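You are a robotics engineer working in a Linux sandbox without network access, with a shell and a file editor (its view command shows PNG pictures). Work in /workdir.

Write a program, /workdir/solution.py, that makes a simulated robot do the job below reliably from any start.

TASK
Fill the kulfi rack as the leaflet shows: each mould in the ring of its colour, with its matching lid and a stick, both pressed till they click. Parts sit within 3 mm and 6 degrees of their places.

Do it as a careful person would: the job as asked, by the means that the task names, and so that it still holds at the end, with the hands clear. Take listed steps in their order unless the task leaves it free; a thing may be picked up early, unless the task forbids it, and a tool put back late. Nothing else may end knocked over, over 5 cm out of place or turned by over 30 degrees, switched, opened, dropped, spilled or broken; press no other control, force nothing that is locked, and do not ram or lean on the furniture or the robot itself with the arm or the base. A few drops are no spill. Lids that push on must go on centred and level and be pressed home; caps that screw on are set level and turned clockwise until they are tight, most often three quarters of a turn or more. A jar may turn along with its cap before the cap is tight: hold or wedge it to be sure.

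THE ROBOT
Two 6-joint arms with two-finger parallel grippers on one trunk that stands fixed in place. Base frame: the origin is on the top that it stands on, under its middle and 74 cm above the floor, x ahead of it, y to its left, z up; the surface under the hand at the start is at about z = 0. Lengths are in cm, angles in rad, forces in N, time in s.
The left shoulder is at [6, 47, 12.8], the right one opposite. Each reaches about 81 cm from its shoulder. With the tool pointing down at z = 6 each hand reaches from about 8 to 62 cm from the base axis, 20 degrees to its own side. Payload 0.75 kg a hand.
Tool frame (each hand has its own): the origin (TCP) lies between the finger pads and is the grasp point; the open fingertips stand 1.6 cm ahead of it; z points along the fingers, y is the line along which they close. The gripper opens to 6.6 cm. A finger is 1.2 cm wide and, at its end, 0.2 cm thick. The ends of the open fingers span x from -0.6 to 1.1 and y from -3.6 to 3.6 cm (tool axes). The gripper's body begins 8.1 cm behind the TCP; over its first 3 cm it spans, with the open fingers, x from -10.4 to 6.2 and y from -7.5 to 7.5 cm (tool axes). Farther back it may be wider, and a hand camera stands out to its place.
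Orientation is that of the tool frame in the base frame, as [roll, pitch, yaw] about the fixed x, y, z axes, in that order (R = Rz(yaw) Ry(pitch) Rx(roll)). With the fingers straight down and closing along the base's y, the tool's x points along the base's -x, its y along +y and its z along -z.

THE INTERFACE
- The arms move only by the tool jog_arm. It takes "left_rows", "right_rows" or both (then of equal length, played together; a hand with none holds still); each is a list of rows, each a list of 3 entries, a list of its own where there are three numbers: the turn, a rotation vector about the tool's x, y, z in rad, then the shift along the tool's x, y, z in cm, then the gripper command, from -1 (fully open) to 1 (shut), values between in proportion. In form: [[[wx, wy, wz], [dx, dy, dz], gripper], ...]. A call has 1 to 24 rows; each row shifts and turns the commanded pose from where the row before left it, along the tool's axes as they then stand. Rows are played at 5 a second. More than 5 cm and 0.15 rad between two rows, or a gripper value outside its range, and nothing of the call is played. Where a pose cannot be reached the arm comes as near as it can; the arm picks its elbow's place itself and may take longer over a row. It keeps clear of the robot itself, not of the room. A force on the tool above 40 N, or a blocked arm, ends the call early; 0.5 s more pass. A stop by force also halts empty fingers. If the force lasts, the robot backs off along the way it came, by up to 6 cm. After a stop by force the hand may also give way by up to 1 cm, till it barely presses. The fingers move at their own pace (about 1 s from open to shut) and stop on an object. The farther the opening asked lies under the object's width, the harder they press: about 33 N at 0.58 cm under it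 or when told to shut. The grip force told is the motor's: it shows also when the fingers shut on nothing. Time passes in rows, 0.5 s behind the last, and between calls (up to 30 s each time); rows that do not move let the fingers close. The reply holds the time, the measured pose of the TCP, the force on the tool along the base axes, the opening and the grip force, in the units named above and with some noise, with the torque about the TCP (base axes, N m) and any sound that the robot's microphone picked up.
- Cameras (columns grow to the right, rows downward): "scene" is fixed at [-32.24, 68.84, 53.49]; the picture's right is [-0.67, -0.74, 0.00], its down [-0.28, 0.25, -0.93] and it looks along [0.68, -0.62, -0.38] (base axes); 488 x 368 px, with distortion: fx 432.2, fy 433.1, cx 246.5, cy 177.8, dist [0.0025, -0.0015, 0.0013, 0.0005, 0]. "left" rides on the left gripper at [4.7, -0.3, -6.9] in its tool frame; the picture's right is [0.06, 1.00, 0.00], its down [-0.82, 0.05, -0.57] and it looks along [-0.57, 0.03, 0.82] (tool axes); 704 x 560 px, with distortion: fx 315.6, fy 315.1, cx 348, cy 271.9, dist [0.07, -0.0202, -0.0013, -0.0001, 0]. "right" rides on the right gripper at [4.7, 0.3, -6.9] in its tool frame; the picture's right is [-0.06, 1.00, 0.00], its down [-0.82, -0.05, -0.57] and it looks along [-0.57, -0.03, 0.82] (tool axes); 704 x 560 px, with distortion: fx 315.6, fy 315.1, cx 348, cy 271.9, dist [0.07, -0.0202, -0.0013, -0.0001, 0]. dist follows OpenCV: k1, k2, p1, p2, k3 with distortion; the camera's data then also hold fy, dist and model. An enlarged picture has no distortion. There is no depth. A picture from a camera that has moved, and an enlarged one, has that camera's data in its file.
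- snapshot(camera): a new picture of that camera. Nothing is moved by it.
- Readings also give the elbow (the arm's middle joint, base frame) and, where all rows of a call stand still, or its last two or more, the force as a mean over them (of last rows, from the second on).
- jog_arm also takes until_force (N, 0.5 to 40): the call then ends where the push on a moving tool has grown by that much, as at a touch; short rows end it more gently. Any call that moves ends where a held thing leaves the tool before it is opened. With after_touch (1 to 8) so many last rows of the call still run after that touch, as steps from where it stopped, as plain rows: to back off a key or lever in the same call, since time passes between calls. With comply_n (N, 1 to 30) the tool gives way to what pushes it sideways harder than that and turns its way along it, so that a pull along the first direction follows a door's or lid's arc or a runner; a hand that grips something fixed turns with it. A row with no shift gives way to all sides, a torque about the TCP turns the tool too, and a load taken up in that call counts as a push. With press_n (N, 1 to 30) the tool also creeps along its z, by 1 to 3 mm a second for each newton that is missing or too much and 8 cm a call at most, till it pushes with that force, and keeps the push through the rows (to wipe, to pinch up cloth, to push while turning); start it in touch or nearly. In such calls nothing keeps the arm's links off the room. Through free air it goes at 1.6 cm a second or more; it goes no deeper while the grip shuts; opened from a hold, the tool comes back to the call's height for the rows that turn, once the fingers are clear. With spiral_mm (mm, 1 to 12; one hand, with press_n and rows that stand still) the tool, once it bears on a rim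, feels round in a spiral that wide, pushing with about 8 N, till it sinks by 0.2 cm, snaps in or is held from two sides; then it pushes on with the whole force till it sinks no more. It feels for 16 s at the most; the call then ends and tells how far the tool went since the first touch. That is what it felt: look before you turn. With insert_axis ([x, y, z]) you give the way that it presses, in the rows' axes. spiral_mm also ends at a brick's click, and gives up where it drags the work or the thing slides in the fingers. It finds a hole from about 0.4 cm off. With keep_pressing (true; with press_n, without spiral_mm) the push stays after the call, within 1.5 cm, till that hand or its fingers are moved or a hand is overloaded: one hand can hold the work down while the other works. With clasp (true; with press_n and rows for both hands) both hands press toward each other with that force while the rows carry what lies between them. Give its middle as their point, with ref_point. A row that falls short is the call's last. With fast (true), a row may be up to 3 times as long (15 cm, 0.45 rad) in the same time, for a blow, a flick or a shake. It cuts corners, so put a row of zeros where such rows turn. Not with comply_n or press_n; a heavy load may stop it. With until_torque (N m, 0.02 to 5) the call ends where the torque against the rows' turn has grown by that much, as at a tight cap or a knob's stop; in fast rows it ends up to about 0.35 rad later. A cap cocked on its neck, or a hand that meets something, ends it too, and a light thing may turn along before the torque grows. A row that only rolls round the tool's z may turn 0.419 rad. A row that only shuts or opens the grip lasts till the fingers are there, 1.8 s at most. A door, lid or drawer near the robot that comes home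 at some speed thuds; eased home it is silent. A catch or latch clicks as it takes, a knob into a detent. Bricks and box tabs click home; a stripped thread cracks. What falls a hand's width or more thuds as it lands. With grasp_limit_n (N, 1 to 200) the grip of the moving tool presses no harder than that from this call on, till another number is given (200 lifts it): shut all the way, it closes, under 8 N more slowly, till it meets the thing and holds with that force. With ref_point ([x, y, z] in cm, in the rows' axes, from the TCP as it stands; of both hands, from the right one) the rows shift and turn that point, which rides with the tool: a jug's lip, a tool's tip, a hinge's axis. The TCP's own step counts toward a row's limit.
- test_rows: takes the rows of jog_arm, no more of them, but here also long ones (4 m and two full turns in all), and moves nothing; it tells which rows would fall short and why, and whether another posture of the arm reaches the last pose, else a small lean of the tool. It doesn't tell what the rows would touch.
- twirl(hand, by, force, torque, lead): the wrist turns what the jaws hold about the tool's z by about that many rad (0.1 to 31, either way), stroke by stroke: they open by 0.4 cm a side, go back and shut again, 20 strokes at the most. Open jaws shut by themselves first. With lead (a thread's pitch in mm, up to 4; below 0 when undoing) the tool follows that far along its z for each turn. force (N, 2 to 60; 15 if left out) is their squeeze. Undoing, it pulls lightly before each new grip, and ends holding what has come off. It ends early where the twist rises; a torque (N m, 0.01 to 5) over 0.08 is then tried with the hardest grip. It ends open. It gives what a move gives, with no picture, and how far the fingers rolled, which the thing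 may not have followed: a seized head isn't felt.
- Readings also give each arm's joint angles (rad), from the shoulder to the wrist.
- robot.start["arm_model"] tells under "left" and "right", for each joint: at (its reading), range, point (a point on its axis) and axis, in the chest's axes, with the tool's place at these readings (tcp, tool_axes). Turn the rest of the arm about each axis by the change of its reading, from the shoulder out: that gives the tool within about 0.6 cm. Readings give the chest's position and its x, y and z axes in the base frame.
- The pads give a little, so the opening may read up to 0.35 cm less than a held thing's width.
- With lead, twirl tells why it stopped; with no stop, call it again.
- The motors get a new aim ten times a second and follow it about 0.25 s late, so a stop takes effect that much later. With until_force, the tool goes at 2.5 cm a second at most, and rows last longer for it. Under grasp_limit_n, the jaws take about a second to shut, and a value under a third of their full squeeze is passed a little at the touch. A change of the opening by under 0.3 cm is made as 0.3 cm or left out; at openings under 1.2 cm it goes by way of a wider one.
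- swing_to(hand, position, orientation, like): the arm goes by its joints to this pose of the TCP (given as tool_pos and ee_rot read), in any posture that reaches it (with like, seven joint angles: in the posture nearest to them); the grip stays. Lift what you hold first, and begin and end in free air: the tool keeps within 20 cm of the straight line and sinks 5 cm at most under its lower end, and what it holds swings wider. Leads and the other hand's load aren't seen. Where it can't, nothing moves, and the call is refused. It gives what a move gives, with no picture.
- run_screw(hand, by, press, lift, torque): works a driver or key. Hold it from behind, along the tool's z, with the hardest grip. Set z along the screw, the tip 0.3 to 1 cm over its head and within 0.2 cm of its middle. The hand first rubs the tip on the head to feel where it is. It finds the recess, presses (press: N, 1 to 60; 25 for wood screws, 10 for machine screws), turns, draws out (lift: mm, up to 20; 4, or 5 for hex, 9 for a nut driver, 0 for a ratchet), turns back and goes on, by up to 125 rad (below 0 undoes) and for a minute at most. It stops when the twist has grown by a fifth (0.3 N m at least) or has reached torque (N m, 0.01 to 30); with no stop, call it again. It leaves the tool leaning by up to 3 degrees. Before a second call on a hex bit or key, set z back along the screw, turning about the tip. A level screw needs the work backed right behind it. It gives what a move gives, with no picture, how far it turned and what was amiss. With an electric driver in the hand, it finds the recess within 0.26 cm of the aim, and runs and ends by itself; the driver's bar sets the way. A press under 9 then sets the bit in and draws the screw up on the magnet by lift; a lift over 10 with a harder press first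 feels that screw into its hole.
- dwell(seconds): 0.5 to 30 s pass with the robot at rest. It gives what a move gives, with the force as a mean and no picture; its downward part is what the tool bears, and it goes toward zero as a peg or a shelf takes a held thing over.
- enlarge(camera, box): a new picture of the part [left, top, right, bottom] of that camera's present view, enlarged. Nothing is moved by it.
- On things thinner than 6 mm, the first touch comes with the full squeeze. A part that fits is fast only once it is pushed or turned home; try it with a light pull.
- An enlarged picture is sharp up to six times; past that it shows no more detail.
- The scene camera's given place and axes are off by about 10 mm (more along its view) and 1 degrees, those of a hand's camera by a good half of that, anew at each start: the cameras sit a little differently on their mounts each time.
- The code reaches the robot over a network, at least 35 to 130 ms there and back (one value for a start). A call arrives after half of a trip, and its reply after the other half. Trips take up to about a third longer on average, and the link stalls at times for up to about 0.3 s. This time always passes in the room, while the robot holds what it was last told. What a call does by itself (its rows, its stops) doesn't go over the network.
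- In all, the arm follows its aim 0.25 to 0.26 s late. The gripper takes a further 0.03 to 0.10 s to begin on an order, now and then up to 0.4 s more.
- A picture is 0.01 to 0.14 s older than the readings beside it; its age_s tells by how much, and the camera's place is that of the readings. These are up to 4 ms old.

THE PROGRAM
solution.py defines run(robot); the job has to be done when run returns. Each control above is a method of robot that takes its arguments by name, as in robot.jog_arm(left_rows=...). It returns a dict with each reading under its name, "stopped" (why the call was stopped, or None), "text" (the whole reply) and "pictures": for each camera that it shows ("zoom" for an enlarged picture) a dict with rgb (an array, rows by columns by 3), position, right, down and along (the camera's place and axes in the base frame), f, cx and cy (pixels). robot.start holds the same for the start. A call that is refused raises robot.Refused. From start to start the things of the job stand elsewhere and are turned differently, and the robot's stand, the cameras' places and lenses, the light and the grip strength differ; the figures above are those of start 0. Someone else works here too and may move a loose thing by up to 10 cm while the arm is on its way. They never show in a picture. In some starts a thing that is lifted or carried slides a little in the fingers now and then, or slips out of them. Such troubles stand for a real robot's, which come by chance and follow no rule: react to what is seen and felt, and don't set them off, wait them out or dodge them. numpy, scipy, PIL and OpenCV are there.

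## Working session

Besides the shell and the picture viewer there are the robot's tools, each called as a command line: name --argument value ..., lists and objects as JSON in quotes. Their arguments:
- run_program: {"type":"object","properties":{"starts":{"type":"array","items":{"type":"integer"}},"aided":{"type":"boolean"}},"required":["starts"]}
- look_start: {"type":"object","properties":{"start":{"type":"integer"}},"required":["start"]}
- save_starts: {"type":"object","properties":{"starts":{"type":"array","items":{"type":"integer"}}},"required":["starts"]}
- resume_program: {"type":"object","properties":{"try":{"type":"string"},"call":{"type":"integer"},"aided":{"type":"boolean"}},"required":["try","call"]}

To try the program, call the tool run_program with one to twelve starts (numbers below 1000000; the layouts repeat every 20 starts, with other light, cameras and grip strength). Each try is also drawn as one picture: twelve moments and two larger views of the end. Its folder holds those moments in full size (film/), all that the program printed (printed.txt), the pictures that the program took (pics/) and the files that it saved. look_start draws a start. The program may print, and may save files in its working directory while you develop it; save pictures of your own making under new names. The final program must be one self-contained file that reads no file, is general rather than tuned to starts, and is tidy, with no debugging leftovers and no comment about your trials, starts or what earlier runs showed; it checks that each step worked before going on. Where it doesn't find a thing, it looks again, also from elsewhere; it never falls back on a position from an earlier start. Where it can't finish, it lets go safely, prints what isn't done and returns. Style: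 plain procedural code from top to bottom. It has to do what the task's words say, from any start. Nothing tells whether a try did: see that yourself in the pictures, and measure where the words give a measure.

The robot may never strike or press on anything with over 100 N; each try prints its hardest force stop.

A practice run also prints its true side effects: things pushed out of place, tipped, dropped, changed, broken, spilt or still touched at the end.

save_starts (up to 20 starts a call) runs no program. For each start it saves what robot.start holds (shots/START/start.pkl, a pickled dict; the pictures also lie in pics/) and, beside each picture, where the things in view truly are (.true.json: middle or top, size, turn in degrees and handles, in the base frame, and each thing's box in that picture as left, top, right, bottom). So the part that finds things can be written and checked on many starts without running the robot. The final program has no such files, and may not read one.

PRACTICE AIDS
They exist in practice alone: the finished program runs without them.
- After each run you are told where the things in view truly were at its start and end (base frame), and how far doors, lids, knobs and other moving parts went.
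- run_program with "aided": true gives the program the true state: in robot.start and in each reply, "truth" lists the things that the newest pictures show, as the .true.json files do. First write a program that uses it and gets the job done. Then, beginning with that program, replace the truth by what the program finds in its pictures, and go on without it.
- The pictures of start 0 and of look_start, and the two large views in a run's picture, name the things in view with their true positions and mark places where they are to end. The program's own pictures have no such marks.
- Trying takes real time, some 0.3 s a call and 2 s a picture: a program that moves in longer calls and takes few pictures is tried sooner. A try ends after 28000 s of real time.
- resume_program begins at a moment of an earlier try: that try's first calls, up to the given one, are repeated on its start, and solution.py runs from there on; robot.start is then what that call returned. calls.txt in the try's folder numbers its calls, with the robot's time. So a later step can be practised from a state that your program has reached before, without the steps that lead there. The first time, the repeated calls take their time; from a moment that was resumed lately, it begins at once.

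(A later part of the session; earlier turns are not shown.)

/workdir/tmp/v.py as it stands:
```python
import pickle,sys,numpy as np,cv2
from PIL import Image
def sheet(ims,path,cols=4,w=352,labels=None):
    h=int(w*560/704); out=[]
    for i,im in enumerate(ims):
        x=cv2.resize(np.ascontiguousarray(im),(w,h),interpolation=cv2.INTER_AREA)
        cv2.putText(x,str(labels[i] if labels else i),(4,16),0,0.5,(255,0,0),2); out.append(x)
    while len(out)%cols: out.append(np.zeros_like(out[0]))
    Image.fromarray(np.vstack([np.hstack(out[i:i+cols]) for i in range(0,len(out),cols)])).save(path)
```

run_program --starts '[300,301,302,303,304,305,306,307,308,309]'

```text
start 300: the program ran to its end; ended at 709 s after 686 calls; force stops 0; side effects: none; picture: runs/027_start300/film.png
truly, at the start (base frame, cm): kulfi rack middle [21.6, -0.9, 2.8], turned -158.0 degrees; pink kulfi mould middle [20.4, 19.7, 5.3], turned -91.0 degrees; yellow kulfi mould middle [33.7, 29.9, 5.3], turned -91.0 degrees; green kulfi mould middle [37.4, 19.3, 5.3], turned -91.0 degrees; orange kulfi mould middle [28.9, 19.5, 5.3], turned -91.0 degrees; blue kulfi mould middle [24.7, 30.1, 5.3], turned -91.0 degrees; pink mould lid middle [34.1, -25.3, 1.2], turned -83.0 degrees; kulfi stick middle [21.0, -34.0, 4.9], turned -83.0 degrees; yellow mould lid middle [20.1, -20.7, 1.2], turned -83.0 degrees; kulfi stick middle [25.8, -33.3, 4.9], turned -83.0 degrees; green mould lid middle [25.2, -26.5, 1.2], turned -83.0 degrees; kulfi stick middle [30.5, -32.7, 4.9], turned -83.0 degrees; orange mould lid middle [37.5, -18.4, 1.2], turned -83.0 degrees; kulfi stick middle [35.3, -32.1, 4.9], turned -83.0 degrees; blue mould lid middle [28.8, -19.5, 1.2], turned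 -83.0 degrees; kulfi stick middle [40.1, -31.5, 4.9], turned -83.0 degrees
truly, at the end (base frame, cm): kulfi rack middle [21.6, -0.9, 2.8], turned -158.0 degrees; pink kulfi mould middle [29.9, -1.1, 5.8], turned -88.0 degrees; yellow kulfi mould middle [22.8, -4.0, 5.8], turned -129.0 degrees; green kulfi mould middle [15.7, -6.8, 5.8], turned -128.0 degrees; orange kulfi mould middle [24.0, 3.5, 5.8], turned -107.0 degrees; blue kulfi mould middle [16.8, 0.7, 5.8], turned -123.0 degrees; pink mould lid middle [29.9, -1.1, 10.5], turned -101.0 degrees; kulfi stick middle [24.0, 3.5, 11.2], turned -53.0 degrees; yellow mould lid middle [22.8, -4.0, 10.5], turned -116.0 degrees; kulfi stick middle [29.9, -1.1, 11.2], turned -48.0 degrees; green mould lid middle [15.7, -6.8, 10.5], turned -92.0 degrees; kulfi stick middle [16.8, 0.7, 11.2], turned -31.0 degrees; orange mould lid middle [24.0, 3.5, 10.5], turned -65.0 degrees; kulfi stick middle [22.8, -4.0, 11.2], turned -33.0 degrees; blue mould lid middle [16.8, 0.7, 10.5], turned -57.0 degrees; kulfi stick middle [15.7, -6.8, 11.2], turned -32.0 degrees
The rack is filled, and all lids and sticks have clicked.

start 301: the program ran to its end; ended at 805 s after 756 calls; force stops 0; side effects: none; picture: runs/027_start301/film.png
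truly, at the start (base frame, cm): kulfi rack middle [38.3, 6.9, 2.8], turned -17.0 degrees; pink kulfi mould middle [25.3, 30.7, 5.3], turned -91.0 degrees; yellow kulfi mould middle [38.6, 40.9, 5.3], turned -91.0 degrees; green kulfi mould middle [42.3, 30.3, 5.3], turned -91.0 degrees; orange kulfi mould middle [33.8, 30.5, 5.3], turned -91.0 degrees; blue kulfi mould middle [29.6, 41.1, 5.3], turned -91.0 degrees; pink mould lid middle [38.8, -16.2, 1.2], turned -94.0 degrees; kulfi stick middle [24.3, -22.2, 4.9], turned -94.0 degrees; yellow mould lid middle [25.9, -9.0, 1.2], turned -94.0 degrees; kulfi stick middle [29.1, -22.5, 4.9], turned -94.0 degrees; green mould lid middle [29.8, -15.6, 1.2], turned -94.0 degrees; kulfi stick middle [33.9, -22.8, 4.9], turned -94.0 degrees; orange mould lid middle [43.5, -10.0, 1.2], turned -94.0 degrees; kulfi stick middle [38.6, -23.1, 4.9], turned -94.0 degrees; blue mould lid middle [34.7, -9.5, 1.2], turned -94.0 degrees; kulfi stick middle [43.4, -23.4, 4.9], turned -94.0 degrees
truly, at the end (base frame, cm): kulfi rack middle [38.3, 6.9, 2.8], turned -17.0 degrees; pink kulfi mould middle [32.0, 12.3, 5.8], turned -103.0 degrees; yellow kulfi mould middle [39.4, 10.1, 5.8], turned -128.0 degrees; orange kulfi mould middle [33.7, 5.0, 5.8], turned -114.0 degrees; blue kulfi mould middle [41.0, 2.6, 5.8], turned -128.0 degrees; pink mould lid middle [32.0, 12.3, 10.5], turned -2.0 degrees; kulfi stick middle [46.5, 7.9, 11.2], turned -56.0 degrees; yellow mould lid middle [39.4, 10.1, 10.5], turned -83.0 degrees; kulfi stick middle [39.4, 10.1, 11.2], turned -118.0 degrees; green mould lid middle [46.5, 7.9, 10.5], turned -50.0 degrees; kulfi stick middle [32.0, 12.3, 11.2], turned -77.0 degrees; orange mould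 lid middle [33.7, 5.0, 10.5], turned -65.0 degrees; kulfi stick middle [41.0, 2.6, 11.2], turned -76.0 degrees; blue mould lid middle [41.0, 2.6, 10.5], turned -50.0 degrees; kulfi stick middle [33.7, 5.0, 11.2], turned -69.0 degrees; teal t-shirt middle [36.1, -45.2, 3.2], its own corners (two of the hem, then the upper outer ends) [[36.5, -53.1, 0.1], [35.7, -45.9, 0.1], [45.9, -40.3, 0.1], [28.4, -50.7, 0.1]], the middle of its top edge [38.3, -36.8, 0.5], 20% lying open
The rack is filled, and all lids and sticks have clicked.

start 302: the program ran to its end; ended at 899 s after 854 calls; force stops 0; side effects: none; picture: runs/027_start302/film.png
truly, at the start (base frame, cm): kulfi rack middle [33.5, 11.3, 2.8], turned -29.0 degrees; pink kulfi mould middle [24.5, 31.0, 5.3], turned -90.0 degrees; yellow kulfi mould middle [37.5, 41.5, 5.3], turned -90.0 degrees; green kulfi mould middle [41.5, 31.0, 5.3], turned -90.0 degrees; orange kulfi mould middle [33.0, 31.0, 5.3], turned -90.0 degrees; blue kulfi mould middle [28.5, 41.5, 5.3], turned -90.0 degrees; pink mould lid middle [37.2, -18.5, 1.2], turned -93.0 degrees; kulfi stick middle [22.8, -24.7, 4.9], turned -93.0 degrees; yellow mould lid middle [24.2, -11.5, 1.2], turned -93.0 degrees; kulfi stick middle [27.6, -24.9, 4.9], turned -93.0 degrees; green mould lid middle [28.2, -18.0, 1.2], turned -93.0 degrees; kulfi stick middle [32.4, -25.1, 4.9], turned -93.0 degrees; orange mould lid middle [41.8, -12.3, 1.2], turned -93.0 degrees; kulfi stick middle [37.2, -25.4, 4.9], turned -93.0 degrees; blue mould lid middle [33.0, -11.9, 1.2], turned -93.0 degrees; kulfi stick middle [42.0, -25.6, 4.9], turned -93.0 degrees
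truly, at the end (base frame, cm): kulfi rack middle [33.5, 11.3, 2.8], turned -29.0 degrees; pink kulfi mould middle [28.5, 18.0, 5.8], turned -100.0 degrees; yellow kulfi mould middle [35.2, 14.2, 5.8], turned -128.0 degrees; green kulfi mould middle [41.8, 10.5, 5.8], turned -112.0 degrees; orange kulfi mould middle [28.6, 10.2, 5.8], turned -116.0 degrees; blue kulfi mould middle [35.3, 6.6, 5.8], turned -131.0 degrees; pink mould lid middle [28.5, 18.0, 10.5], turned 26.0 degrees; kulfi stick middle [28.5, 18.0, 11.2], turned -78.0 degrees; yellow mould lid middle [35.2, 14.2, 10.5], turned -78.0 degrees; kulfi stick middle [35.2, 14.2, 11.2], turned -70.0 degrees; green mould lid middle [41.8, 10.5, 10.5], turned 53.0 degrees; kulfi stick middle [41.8, 10.5, 11.2], turned -59.0 degrees; orange mould lid middle [28.6, 10.2, 10.5], turned -49.0 degrees; kulfi stick middle [28.6, 10.2, 11.2], turned -61.0 degrees; blue mould lid middle [35.3, 6.6, 10.5], turned -113.0 degrees; kulfi stick middle [35.3, 6.6, 11.2], turned -64.0 degrees
The rack is filled, and all lids and sticks have clicked.

start 303: the program ran to its end; ended at 971 s after 862 calls; force stops 0; side effects: none; picture: runs/027_start303/film.png
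truly, at the start (base frame, cm): kulfi rack middle [32.5, 12.7, 2.8], turned -162.0 degrees; pink kulfi mould middle [24.5, 31.0, 5.3], turned -90.0 degrees; yellow kulfi mould middle [37.5, 41.5, 5.3], turned -90.0 degrees; green kulfi mould middle [41.5, 31.0, 5.3], turned -90.0 degrees; orange kulfi mould middle [33.0, 31.0, 5.3], turned -90.0 degrees; blue kulfi mould middle [28.5, 41.5, 5.3], turned -90.0 degrees; pink mould lid middle [37.5, -18.9, 1.2], turned -90.0 degrees; kulfi stick middle [23.4, -25.9, 4.9], turned -90.0 degrees; yellow mould lid middle [24.1, -12.6, 1.2], turned -90.0 degrees; kulfi stick middle [28.2, -25.8, 4.9], turned -90.0 degrees; green mould lid middle [28.5, -18.9, 1.2], turned -90.0 degrees; kulfi stick middle [33.0, -25.8, 4.9], turned -90.0 degrees; orange mould lid middle [41.7, -12.5, 1.2], turned -90.0 degrees; kulfi stick middle [37.8, -25.8, 4.9], turned -90.0 degrees; blue mould lid middle [32.9, -12.5, 1.2], turned -90.0 degrees; kulfi stick middle [42.6, -25.8, 4.9], turned -90.0 degrees
truly, at the end (base frame, cm): kulfi rack middle [32.5, 12.7, 2.8], turned -162.0 degrees; pink kulfi mould middle [40.7, 11.9, 5.8], turned -95.0 degrees; yellow kulfi mould middle [33.5, 9.6, 5.8], turned -134.0 degrees; green kulfi mould middle [26.2, 7.2, 5.8], turned -128.0 degrees; orange kulfi mould middle [35.2, 17.0, 5.8], turned -106.0 degrees; blue kulfi mould middle [27.9, 14.7, 5.8], turned -132.0 degrees; pink mould lid middle [40.7, 11.9, 10.5], turned 52.0 degrees; kulfi stick middle [35.2, 17.0, 11.2], turned -71.0 degrees; yellow mould lid middle [33.5, 9.6, 10.5], turned -70.0 degrees; kulfi stick middle [40.7, 11.9, 11.2], turned -47.0 degrees; green mould lid middle [26.2, 7.2, 10.5], turned 57.0 degrees; kulfi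 stick middle [27.9, 14.7, 11.2], turned -83.0 degrees; orange mould lid middle [35.2, 17.0, 10.5], turned 29.0 degrees; kulfi stick middle [33.5, 9.6, 11.2], turned -68.0 degrees; blue mould lid middle [27.9, 14.7, 10.5], turned -63.0 degrees; kulfi stick middle [26.2, 7.2, 11.2], turned -50.0 degrees
The rack is filled, and all lids and sticks have clicked.

start 304: the program ran to its end; ended at 787 s after 763 calls; force stops 0; side effects: none; picture: runs/027_start304/film.png
truly, at the start (base frame, cm): kulfi rack middle [37.8, 5.7, 2.8], turned 84.0 degrees; pink kulfi mould middle [26.4, 25.0, 5.3], turned -88.0 degrees; yellow kulfi mould middle [39.0, 36.0, 5.3], turned -88.0 degrees; green kulfi mould middle [43.4, 25.6, 5.3], turned -88.0 degrees; orange kulfi mould middle [34.9, 25.3, 5.3], turned -88.0 degrees; blue kulfi mould middle [30.0, 35.6, 5.3], turned -88.0 degrees; pink mould lid middle [37.6, -22.4, 1.2], turned -92.0 degrees; kulfi stick middle [23.3, -28.9, 4.9], turned -92.0 degrees; yellow mould lid middle [24.5, -15.6, 1.2], turned -92.0 degrees; kulfi stick middle [28.0, -29.0, 4.9], turned -92.0 degrees; green mould lid middle [28.6, -22.2, 1.2], turned -92.0 degrees; kulfi stick middle [32.8, -29.2, 4.9], turned -92.0 degrees; orange mould lid middle [42.1, -16.2, 1.2], turned -92.0 degrees; kulfi stick middle [37.6, -29.3, 4.9], turned -92.0 degrees; blue mould lid middle [33.3, -15.9, 1.2], turned -92.0 degrees; kulfi stick middle [42.4, -29.5, 4.9], turned -92.0 degrees
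truly, at the end (base frame, cm): kulfi rack middle [37.8, 5.7, 2.8], turned 84.0 degrees; pink kulfi mould middle [33.9, -1.6, 5.8], turned -101.0 degrees; yellow kulfi mould middle [34.5, 6.0, 5.8], turned -124.0 degrees; green kulfi mould middle [35.3, 13.6, 5.8], turned -107.0 degrees; orange kulfi mould middle [40.8, 1.6, 5.8], turned -103.0 degrees; blue kulfi mould middle [41.6, 9.2, 5.8], turned -109.0 degrees; pink mould lid middle [33.9, -1.6, 10.5], turned -108.0 degrees; kulfi stick middle [35.3, 13.6, 11.2], turned -60.0 degrees; yellow mould lid middle [34.5, 6.0, 10.5], turned -107.0 degrees; kulfi stick middle [41.6, 9.2, 11.2], turned -63.0 degrees; green mould lid middle [35.3, 13.6, 10.5], turned 16.0 degrees; kulfi stick middle [34.5, 6.0, 11.2], turned -65.0 degrees; orange mould lid middle [40.8, 1.6, 10.5], turned -77.0 degrees; kulfi stick middle [40.8, 1.6, 11.2], turned -66.0 degrees; blue mould lid middle [41.6, 9.2, 10.5], turned -30.0 degrees; kulfi stick middle [33.9, -1.6, 11.2], turned -59.0 degrees
The rack is filled, and all lids and sticks have clicked.

start 305: the program ran to its end; ended at 1072 s after 974 calls; force stops 0; side effects: none; picture: runs/027_start305/film.png
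truly, at the start (base frame, cm): kulfi rack middle [36.4, 8.3, 2.8], turned 101.0 degrees; pink kulfi mould middle [23.9, 29.6, 5.3], turned -89.0 degrees; yellow kulfi mould middle [36.7, 40.3, 5.3], turned -89.0 degrees; green kulfi mould middle [40.9, 29.9, 5.3], turned -89.0 degrees; orange kulfi mould middle [32.4, 29.8, 5.3], turned -89.0 degrees; blue kulfi mould middle [27.7, 40.2, 5.3], turned -89.0 degrees; pink mould lid middle [38.8, -17.7, 1.2], turned -91.0 degrees; kulfi stick middle [24.6, -24.3, 4.9], turned -91.0 degrees; yellow mould lid middle [25.7, -11.0, 1.2], turned -91.0 degrees; kulfi stick middle [29.4, -24.4, 4.9], turned -91.0 degrees; green mould lid middle [29.8, -17.5, 1.2], turned -91.0 degrees; kulfi stick middle [34.2, -24.5, 4.9], turned -91.0 degrees; orange mould lid middle [43.3, -11.4, 1.2], turned -91.0 degrees; kulfi stick middle [39.0, -24.6, 4.9], turned -91.0 degrees; blue mould lid middle [34.5, -11.2, 1.2], turned -91.0 degrees; kulfi stick middle [43.8, -24.7, 4.9], turned -91.0 degrees
truly, at the end (base frame, cm): kulfi rack middle [36.4, 8.3, 2.8], turned 101.0 degrees; pink kulfi mould middle [34.6, 0.1, 5.8], turned -105.0 degrees; yellow kulfi mould middle [33.1, 7.6, 5.8], turned -132.0 degrees; green kulfi mould middle [31.8, 15.1, 5.8], turned -113.0 degrees; orange kulfi mould middle [40.4, 5.1, 5.8], turned -104.0 degrees; blue kulfi mould middle [39.0, 12.6, 5.8], turned -120.0 degrees; pink mould lid middle [34.6, 0.1, 10.5], turned 68.0 degrees; kulfi stick middle [39.0, 12.6, 11.2], turned -62.0 degrees; yellow mould lid middle [33.1, 7.6, 10.5], turned -106.0 degrees; kulfi stick middle [31.8, 15.1, 11.2], turned -84.0 degrees; green mould lid middle [31.8, 15.1, 10.5], turned 68.0 degrees; kulfi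 stick middle [40.4, 5.1, 11.2], turned -73.0 degrees; orange mould lid middle [40.4, 5.1, 10.5], turned -55.0 degrees; kulfi stick middle [33.1, 7.6, 11.2], turned -61.0 degrees; blue mould lid middle [39.0, 12.6, 10.5], turned -48.0 degrees; kulfi stick middle [34.6, 0.1, 11.2], turned -67.0 degrees
The rack is filled, and all lids and sticks have clicked.

start 306: the program ran to its end; ended at 757 s after 723 calls; force stops 0; side effects: none; picture: runs/027_start306/film.png
truly, at the start (base frame, cm): kulfi rack middle [26.5, 11.1, 2.8], turned 161.0 degrees; pink kulfi mould middle [25.5, 29.7, 5.3], turned -88.0 degrees; yellow kulfi mould middle [38.1, 40.7, 5.3], turned -88.0 degrees; green kulfi mould middle [42.4, 30.3, 5.3], turned -88.0 degrees; orange kulfi mould middle [33.9, 30.0, 5.3], turned -88.0 degrees; blue kulfi mould middle [29.1, 40.4, 5.3], turned -88.0 degrees; pink mould lid middle [38.2, -15.7, 1.2], turned -91.0 degrees; yellow mould lid middle [25.0, -9.0, 1.2], turned -91.0 degrees; kulfi stick middle [28.7, -22.4, 4.9], turned -91.0 degrees; green mould lid middle [29.2, -15.5, 1.2], turned -91.0 degrees; kulfi stick middle [33.5, -22.5, 4.9], turned -91.0 degrees; orange mould lid middle [42.6, -9.4, 1.2], turned -91.0 degrees; kulfi stick middle [38.3, -22.6, 4.9], turned -91.0 degrees; blue mould lid middle [33.8, -9.2, 1.2], turned -91.0 degrees; kulfi stick middle [43.1, -22.7, 4.9], turned -91.0 degrees; steel lid tray middle [33.7, -16.0, 2.5], turned -91.0 degrees
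truly, at the end (base frame, cm): kulfi rack middle [26.5, 11.1, 2.8], turned 161.0 degrees; pink kulfi mould middle [32.4, 5.5, 5.8], turned -103.0 degrees; yellow kulfi mould middle [25.3, 8.0, 5.8], turned -139.0 degrees; green kulfi mould middle [18.2, 10.6, 5.8], turned -135.0 degrees; orange kulfi mould middle [31.1, 12.9, 5.8], turned -110.0 degrees; blue kulfi mould middle [24.0, 15.4, 5.8], turned -132.0 degrees; pink mould lid middle [32.4, 5.5, 10.5], turned 53.0 degrees; kulfi stick middle [24.0, 15.4, 11.2], turned -90.0 degrees; yellow mould lid middle [25.3, 8.0, 10.5], turned -87.0 degrees; kulfi stick middle [31.1, 12.9, 11.2], turned -86.0 degrees; green mould lid middle [18.2, 10.6, 10.5], turned 70.0 degrees; kulfi stick middle [32.4, 5.5, 11.2], turned -68.0 degrees; orange mould lid middle [31.1, 12.9, 10.5], turned -64.0 degrees; kulfi stick middle [18.2, 10.6, 11.2], turned -60.0 degrees; blue mould lid middle [24.0, 15.4, 10.5], turned -69.0 degrees; kulfi stick middle [25.3, 8.0, 11.2], turned -56.0 degrees
The rack is filled, and all lids and sticks have clicked.

start 307: the program ran to its end; ended at 831 s after 767 calls; force stops 0; side effects: none; picture: runs/027_start307/film.png
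truly, at the start (base frame, cm): kulfi rack middle [26.2, 11.7, 2.8], turned -82.0 degrees; pink kulfi mould middle [24.5, 31.0, 5.3], turned -90.0 degrees; yellow kulfi mould middle [37.5, 41.5, 5.3], turned -90.0 degrees; green kulfi mould middle [41.5, 31.0, 5.3], turned -90.0 degrees; orange kulfi mould middle [33.0, 31.0, 5.3], turned -90.0 degrees; blue kulfi mould middle [28.5, 41.5, 5.3], turned -90.0 degrees; pink mould lid middle [38.5, -15.2, 1.2], turned -95.0 degrees; kulfi stick middle [23.8, -20.9, 4.9], turned -95.0 degrees; yellow mould lid middle [25.7, -7.7, 1.2], turned -95.0 degrees; kulfi stick middle [28.6, -21.3, 4.9], turned -95.0 degrees; green mould lid middle [29.5, -14.4, 1.2], turned -95.0 degrees; kulfi stick middle [33.4, -21.7, 4.9], turned -95.0 degrees; orange mould lid middle [43.3, -9.1, 1.2], turned -95.0 degrees; kulfi stick middle [38.2, -22.1, 4.9], turned -95.0 degrees; blue mould lid middle [34.5, -8.4, 1.2], turned -95.0 degrees; kulfi stick middle [43.0, -22.5, 4.9], turned -95.0 degrees
truly, at the end (base frame, cm): kulfi rack middle [26.2, 11.7, 2.8], turned -82.0 degrees; pink kulfi mould middle [28.4, 19.7, 5.8], turned -99.0 degrees; yellow kulfi mould middle [29.5, 12.1, 5.8], turned -134.0 degrees; green kulfi mould middle [30.5, 4.7, 5.8], turned -124.0 degrees; orange kulfi mould middle [22.4, 14.9, 5.8], turned -116.0 degrees; blue kulfi mould middle [23.5, 7.4, 5.8], turned -141.0 degrees; pink mould lid middle [28.4, 19.7, 10.5], turned 140.0 degrees; kulfi stick middle [28.4, 19.7, 11.2], turned -66.0 degrees; yellow mould lid middle [29.5, 12.1, 10.5], turned -62.0 degrees; kulfi stick middle [22.4, 14.9, 11.2], turned -78.0 degrees; green mould lid middle [30.5, 4.7, 10.5], turned 57.0 degrees; kulfi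 stick middle [29.5, 12.1, 11.2], turned -70.0 degrees; orange mould lid middle [22.4, 14.9, 10.5], turned -32.0 degrees; kulfi stick middle [30.5, 4.7, 11.2], turned -69.0 degrees; blue mould lid middle [23.5, 7.4, 10.5], turned -74.0 degrees; kulfi stick middle [23.5, 7.4, 11.2], turned -64.0 degrees
The rack is filled, and all lids and sticks have clicked.

start 308: the program ran to its end; ended at 868 s after 801 calls; force stops 0; side effects: none; picture: runs/027_start308/film.png
truly, at the start (base frame, cm): kulfi rack middle [41.7, 6.8, 2.8], turned -109.0 degrees; pink kulfi mould middle [24.3, 31.0, 5.3], turned -92.0 degrees; yellow kulfi mould middle [37.6, 41.0, 5.3], turned -92.0 degrees; green kulfi mould middle [41.2, 30.4, 5.3], turned -92.0 degrees; orange kulfi mould middle [32.7, 30.7, 5.3], turned -92.0 degrees; blue kulfi mould middle [28.6, 41.3, 5.3], turned -92.0 degrees; pink mould lid middle [38.2, -18.8, 1.2], turned -91.0 degrees; kulfi stick middle [24.0, -25.6, 4.9], turned -91.0 degrees; yellow mould lid middle [25.0, -12.3, 1.2], turned -91.0 degrees; kulfi stick middle [28.8, -25.6, 4.9], turned -91.0 degrees; green mould lid middle [29.2, -18.8, 1.2], turned -91.0 degrees; kulfi stick middle [33.6, -25.7, 4.9], turned -91.0 degrees; orange mould lid middle [42.6, -12.5, 1.2], turned -91.0 degrees; kulfi stick middle [38.4, -25.7, 4.9], turned -91.0 degrees; blue mould lid middle [33.8, -12.4, 1.2], turned -91.0 degrees; kulfi stick middle [43.2, -25.8, 4.9], turned -91.0 degrees
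truly, at the end (base frame, cm): kulfi rack middle [41.7, 6.8, 2.8], turned -109.0 degrees; pink kulfi mould middle [47.3, 12.9, 5.8], turned -93.0 degrees; yellow kulfi mould middle [44.9, 5.7, 5.8], turned -127.0 degrees; orange kulfi mould middle [39.8, 11.4, 5.8], turned -111.0 degrees; blue kulfi mould middle [37.4, 4.3, 5.8], turned -132.0 degrees; pink mould lid middle [47.3, 12.9, 10.5], turned -56.0 degrees; kulfi stick middle [47.3, 12.9, 11.2], turned -79.0 degrees; yellow mould lid middle [44.9, 5.7, 10.5], turned -73.0 degrees; green mould lid middle [42.4, -1.5, 10.5], turned 47.0 degrees; kulfi stick middle [39.8, 11.4, 11.2], turned -92.0 degrees; orange mould lid middle [39.8, 11.4, 10.5], turned -42.0 degrees; kulfi stick middle [44.9, 5.7, 11.2], turned -99.0 degrees; blue mould lid middle [37.4, 4.3, 10.5], turned -75.0 degrees; teal t-shirt middle [36.1, -45.2, 3.2], its own corners (two of the hem, then the upper outer ends) [[36.5, -53.1, 0.1], [35.7, -45.9, 0.1], [45.9, -40.3, 0.1], [28.4, -50.7, 0.1]], the middle of its top edge [38.3, -36.8, 0.5], 20% lying open; steel mould tray middle [33.0, 36.2, 0.7], turned -92.0 degrees; steel lid tray middle [33.7, -19.5, 2.5], turned -90.0 degrees
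The rack is filled, and all lids and sticks have clicked.

start 309: the program ran to its end; ended at 724 s after 709 calls; force stops 0; side effects: none; picture: runs/027_start309/film.png
truly, at the start (base frame, cm): kulfi rack middle [28.3, 8.8, 2.8], turned 127.0 degrees; pink kulfi mould middle [24.3, 29.7, 5.3], turned -87.0 degrees; yellow kulfi mould middle [36.8, 40.8, 5.3], turned -87.0 degrees; green kulfi mould middle [41.2, 30.5, 5.3], turned -87.0 degrees; orange kulfi mould middle [32.8, 30.1, 5.3], turned -87.0 degrees; blue kulfi mould middle [27.8, 40.4, 5.3], turned -87.0 degrees; pink mould lid middle [38.9, -17.8, 1.2], turned -85.0 degrees; kulfi stick middle [25.5, -26.0, 4.9], turned -85.0 degrees; yellow mould lid middle [25.1, -12.7, 1.2], turned -85.0 degrees; kulfi stick middle [30.3, -25.5, 4.9], turned -85.0 degrees; green mould lid middle [29.9, -18.6, 1.2], turned -85.0 degrees; kulfi stick middle [35.1, -25.1, 4.9], turned -85.0 degrees; orange mould lid middle [42.6, -11.1, 1.2], turned -85.0 degrees; kulfi stick middle [39.8, -24.7, 4.9], turned -85.0 degrees; blue mould lid middle [33.8, -11.9, 1.2], turned -85.0 degrees; kulfi stick middle [44.6, -24.2, 4.9], turned -85.0 degrees
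truly, at the end (base frame, cm): kulfi rack middle [28.3, 8.8, 2.8], turned 127.0 degrees; pink kulfi mould middle [30.1, 0.7, 5.8], turned -108.0 degrees; yellow kulfi mould middle [25.6, 6.7, 5.8], turned -141.0 degrees; green kulfi mould middle [21.0, 12.8, 5.8], turned -128.0 degrees; orange kulfi mould middle [33.1, 7.7, 5.8], turned -112.0 degrees; blue kulfi mould middle [28.6, 13.9, 5.8], turned -128.0 degrees; pink mould lid middle [30.1, 0.7, 10.5], turned -103.0 degrees; kulfi stick middle [28.6, 13.9, 11.2], turned -64.0 degrees; yellow mould lid middle [25.6, 6.7, 10.5], turned -77.0 degrees; kulfi stick middle [21.0, 12.8, 11.2], turned -54.0 degrees; green mould lid middle [21.0, 12.8, 10.5], turned 59.0 degrees; kulfi stick middle [33.1, 7.7, 11.2], turned -65.0 degrees; orange mould lid middle [33.1, 7.7, 10.5], turned -58.0 degrees; kulfi stick middle [25.6, 6.7, 11.2], turned -48.0 degrees; blue mould lid middle [28.6, 13.9, 10.5], turned -108.0 degrees; kulfi stick middle [30.1, 0.7, 11.2], turned -49.0 degrees
The rack is filled, and all lids and sticks have clicked.
```

View /workdir/runs/027_start308/film.png

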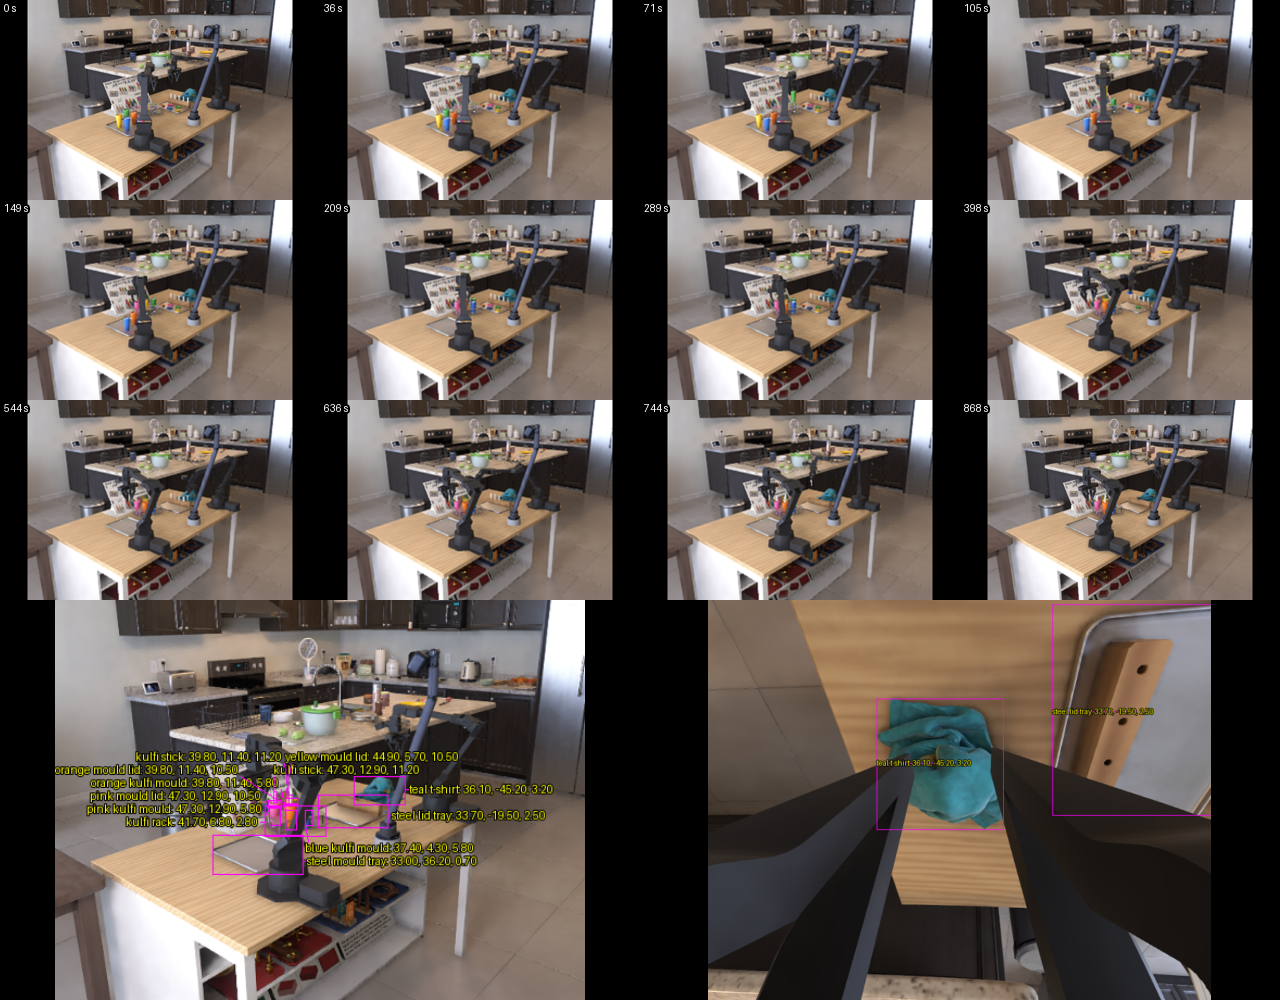

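```bash
cd /workdir; ls runs/027_start305 runs/027_start305/film | head -40; sed -n 60,75p runs/027_start305/calls.txt | cut -c1-260
```

```text
runs/027_start305:
calls.txt
film
film.png
pics
printed.txt
solution.py

runs/027_start305/film:
00_0s.png
01_36s.png
02_87s.png
03_127s.png
04_177s.png
05_245s.png
06_385s.png
07_532s.png
08_655s.png
09_769s.png
10_949s.png
11_1072s.png
60 83.2 s dwell
61 83.2 s snapshot
62 87.2 s jog_arm
63 88.2 s dwell
64 88.3 s snapshot
65 91.9 s jog_arm
66 93.0 s dwell
67 93.1 s snapshot
68 96.4 s jog_arm
69 97.5 s dwell
70 97.5 s snapshot
71 101.9 s jog_arm
72 103.0 s dwell
73 103.1 s snapshot
74 107.3 s jog_arm
75 108.4 s dwell
```

```bash
cd /workdir; cat > tmp/t53.py <<'E'
import sys; sys.path.insert(0,'/workdir/tmp')
from dbg import *
import re
def pics(d): return sorted([f for f in glob.glob(d+'/pics/*.png') if not os.path.basename(f).startswith('000')],key=lambda f:int(os.path.basename(f).split('_')[0]))
if sys.argv[1]=='dw':
    for d in sorted(glob.glob(f'/workdir/runs/{sys.argv[2]}*')):
        c=[l.split() for l in open(d+'/calls.txt') if l[0].isdigit()]; snaps=[int(x[0]) for x in c if x[3]=='snapshot']
        dw=[int(x[0]) for x in c if x[3]=='dwell']; groups=[]
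        for n in dw:
            if groups and n-groups[-1][-1]<7: groups[-1].append(n)
            else: groups.append([n])
        print(d[-3:],len(snaps),len(pics(d)),[(g[0],len(g),sum(s<g[0] for s in snaps)) for g in groups])
else:
    d=glob.glob(f'/workdir/runs/{sys.argv[1]}*')[0]; P=pics(d); ids=[int(a) for a in sys.argv[2:]]
    sheet([np.array(Image.open(P[i]).convert('RGB')) for i in ids],'/workdir/tmp/a.png',cols=4,w=450,labels=ids)
E
python3 tmp/t53.py dw 027 | cut -c1-250; python3 tmp/t53.py 027_start308 -15 -12 -9 -6 -4 -3 -2 -1
```

```text
300 158 158 [(5, 13, 0)]
301 167 167 [(5, 15, 0)]
302 177 177 [(5, 11, 0)]
303 186 186 [(5, 11, 0), (279, 2, 68)]
304 164 164 [(5, 12, 0)]
305 213 213 [(5, 24, 0), (371, 4, 88)]
306 156 156 [(5, 11, 0)]
307 170 170 [(5, 12, 0)]
308 169 169 [(5, 11, 0)]
309 156 156 [(5, 11, 0)]
```

View /workdir/tmp/a.png

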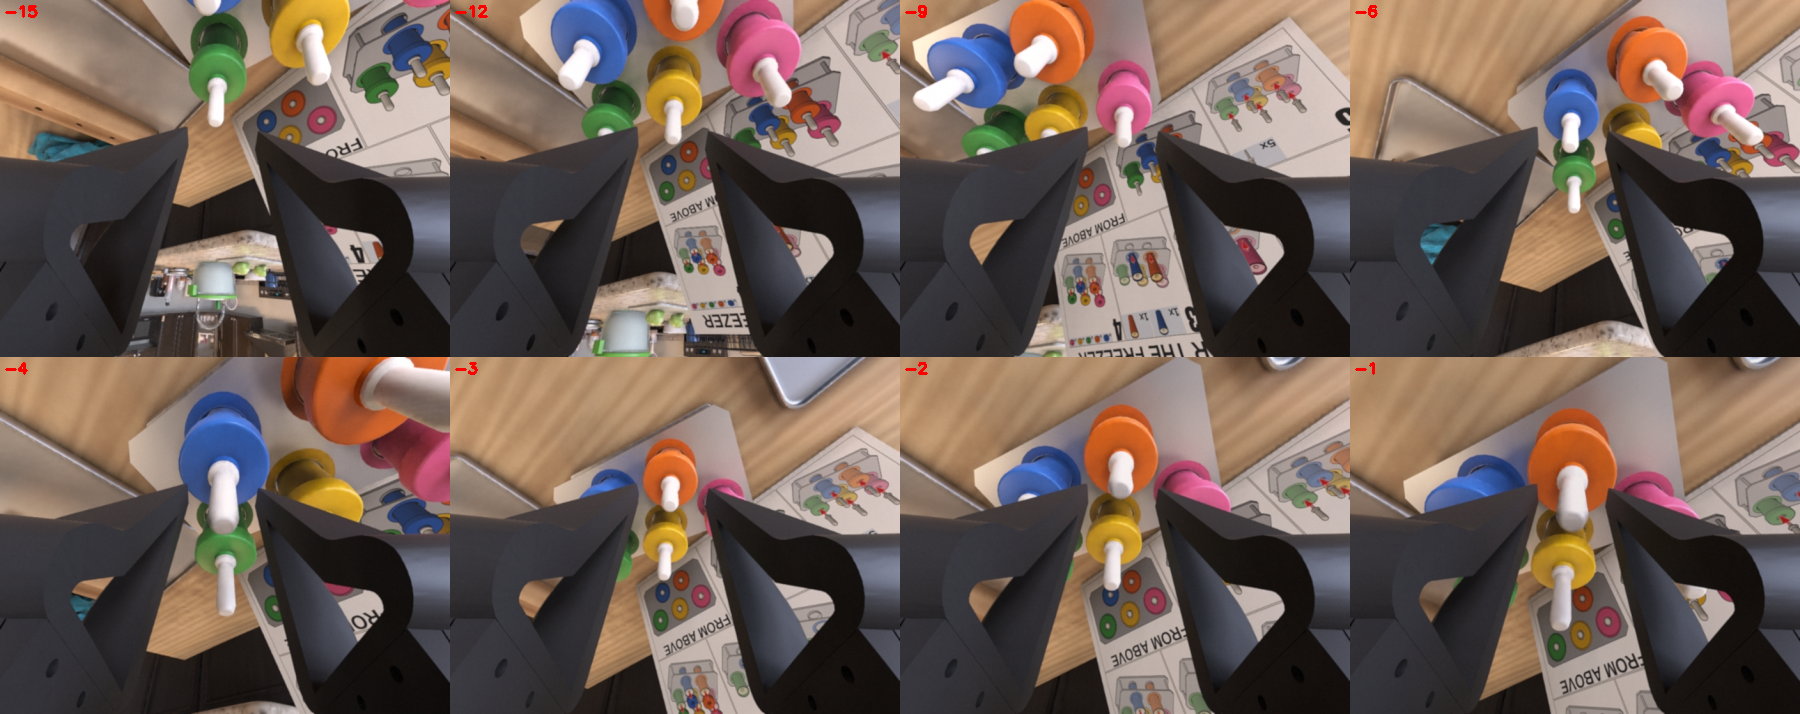

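```bash
cd /workdir; python3 tmp/t53.py 027_start303 62 63 64 65 66 67 68 69 70 71 72 73; cp tmp/a.png tmp/b.png; python3 tmp/t53.py 027_start305 80 81 82 83 84 85 86 87 88 89 92 93;  cp tmp/a.png tmp/c.png; python3 tmp/t53.py 027_start305 4 5 6 7 8 9 10 11 12 13 14 15
```

```text
(no output)
```

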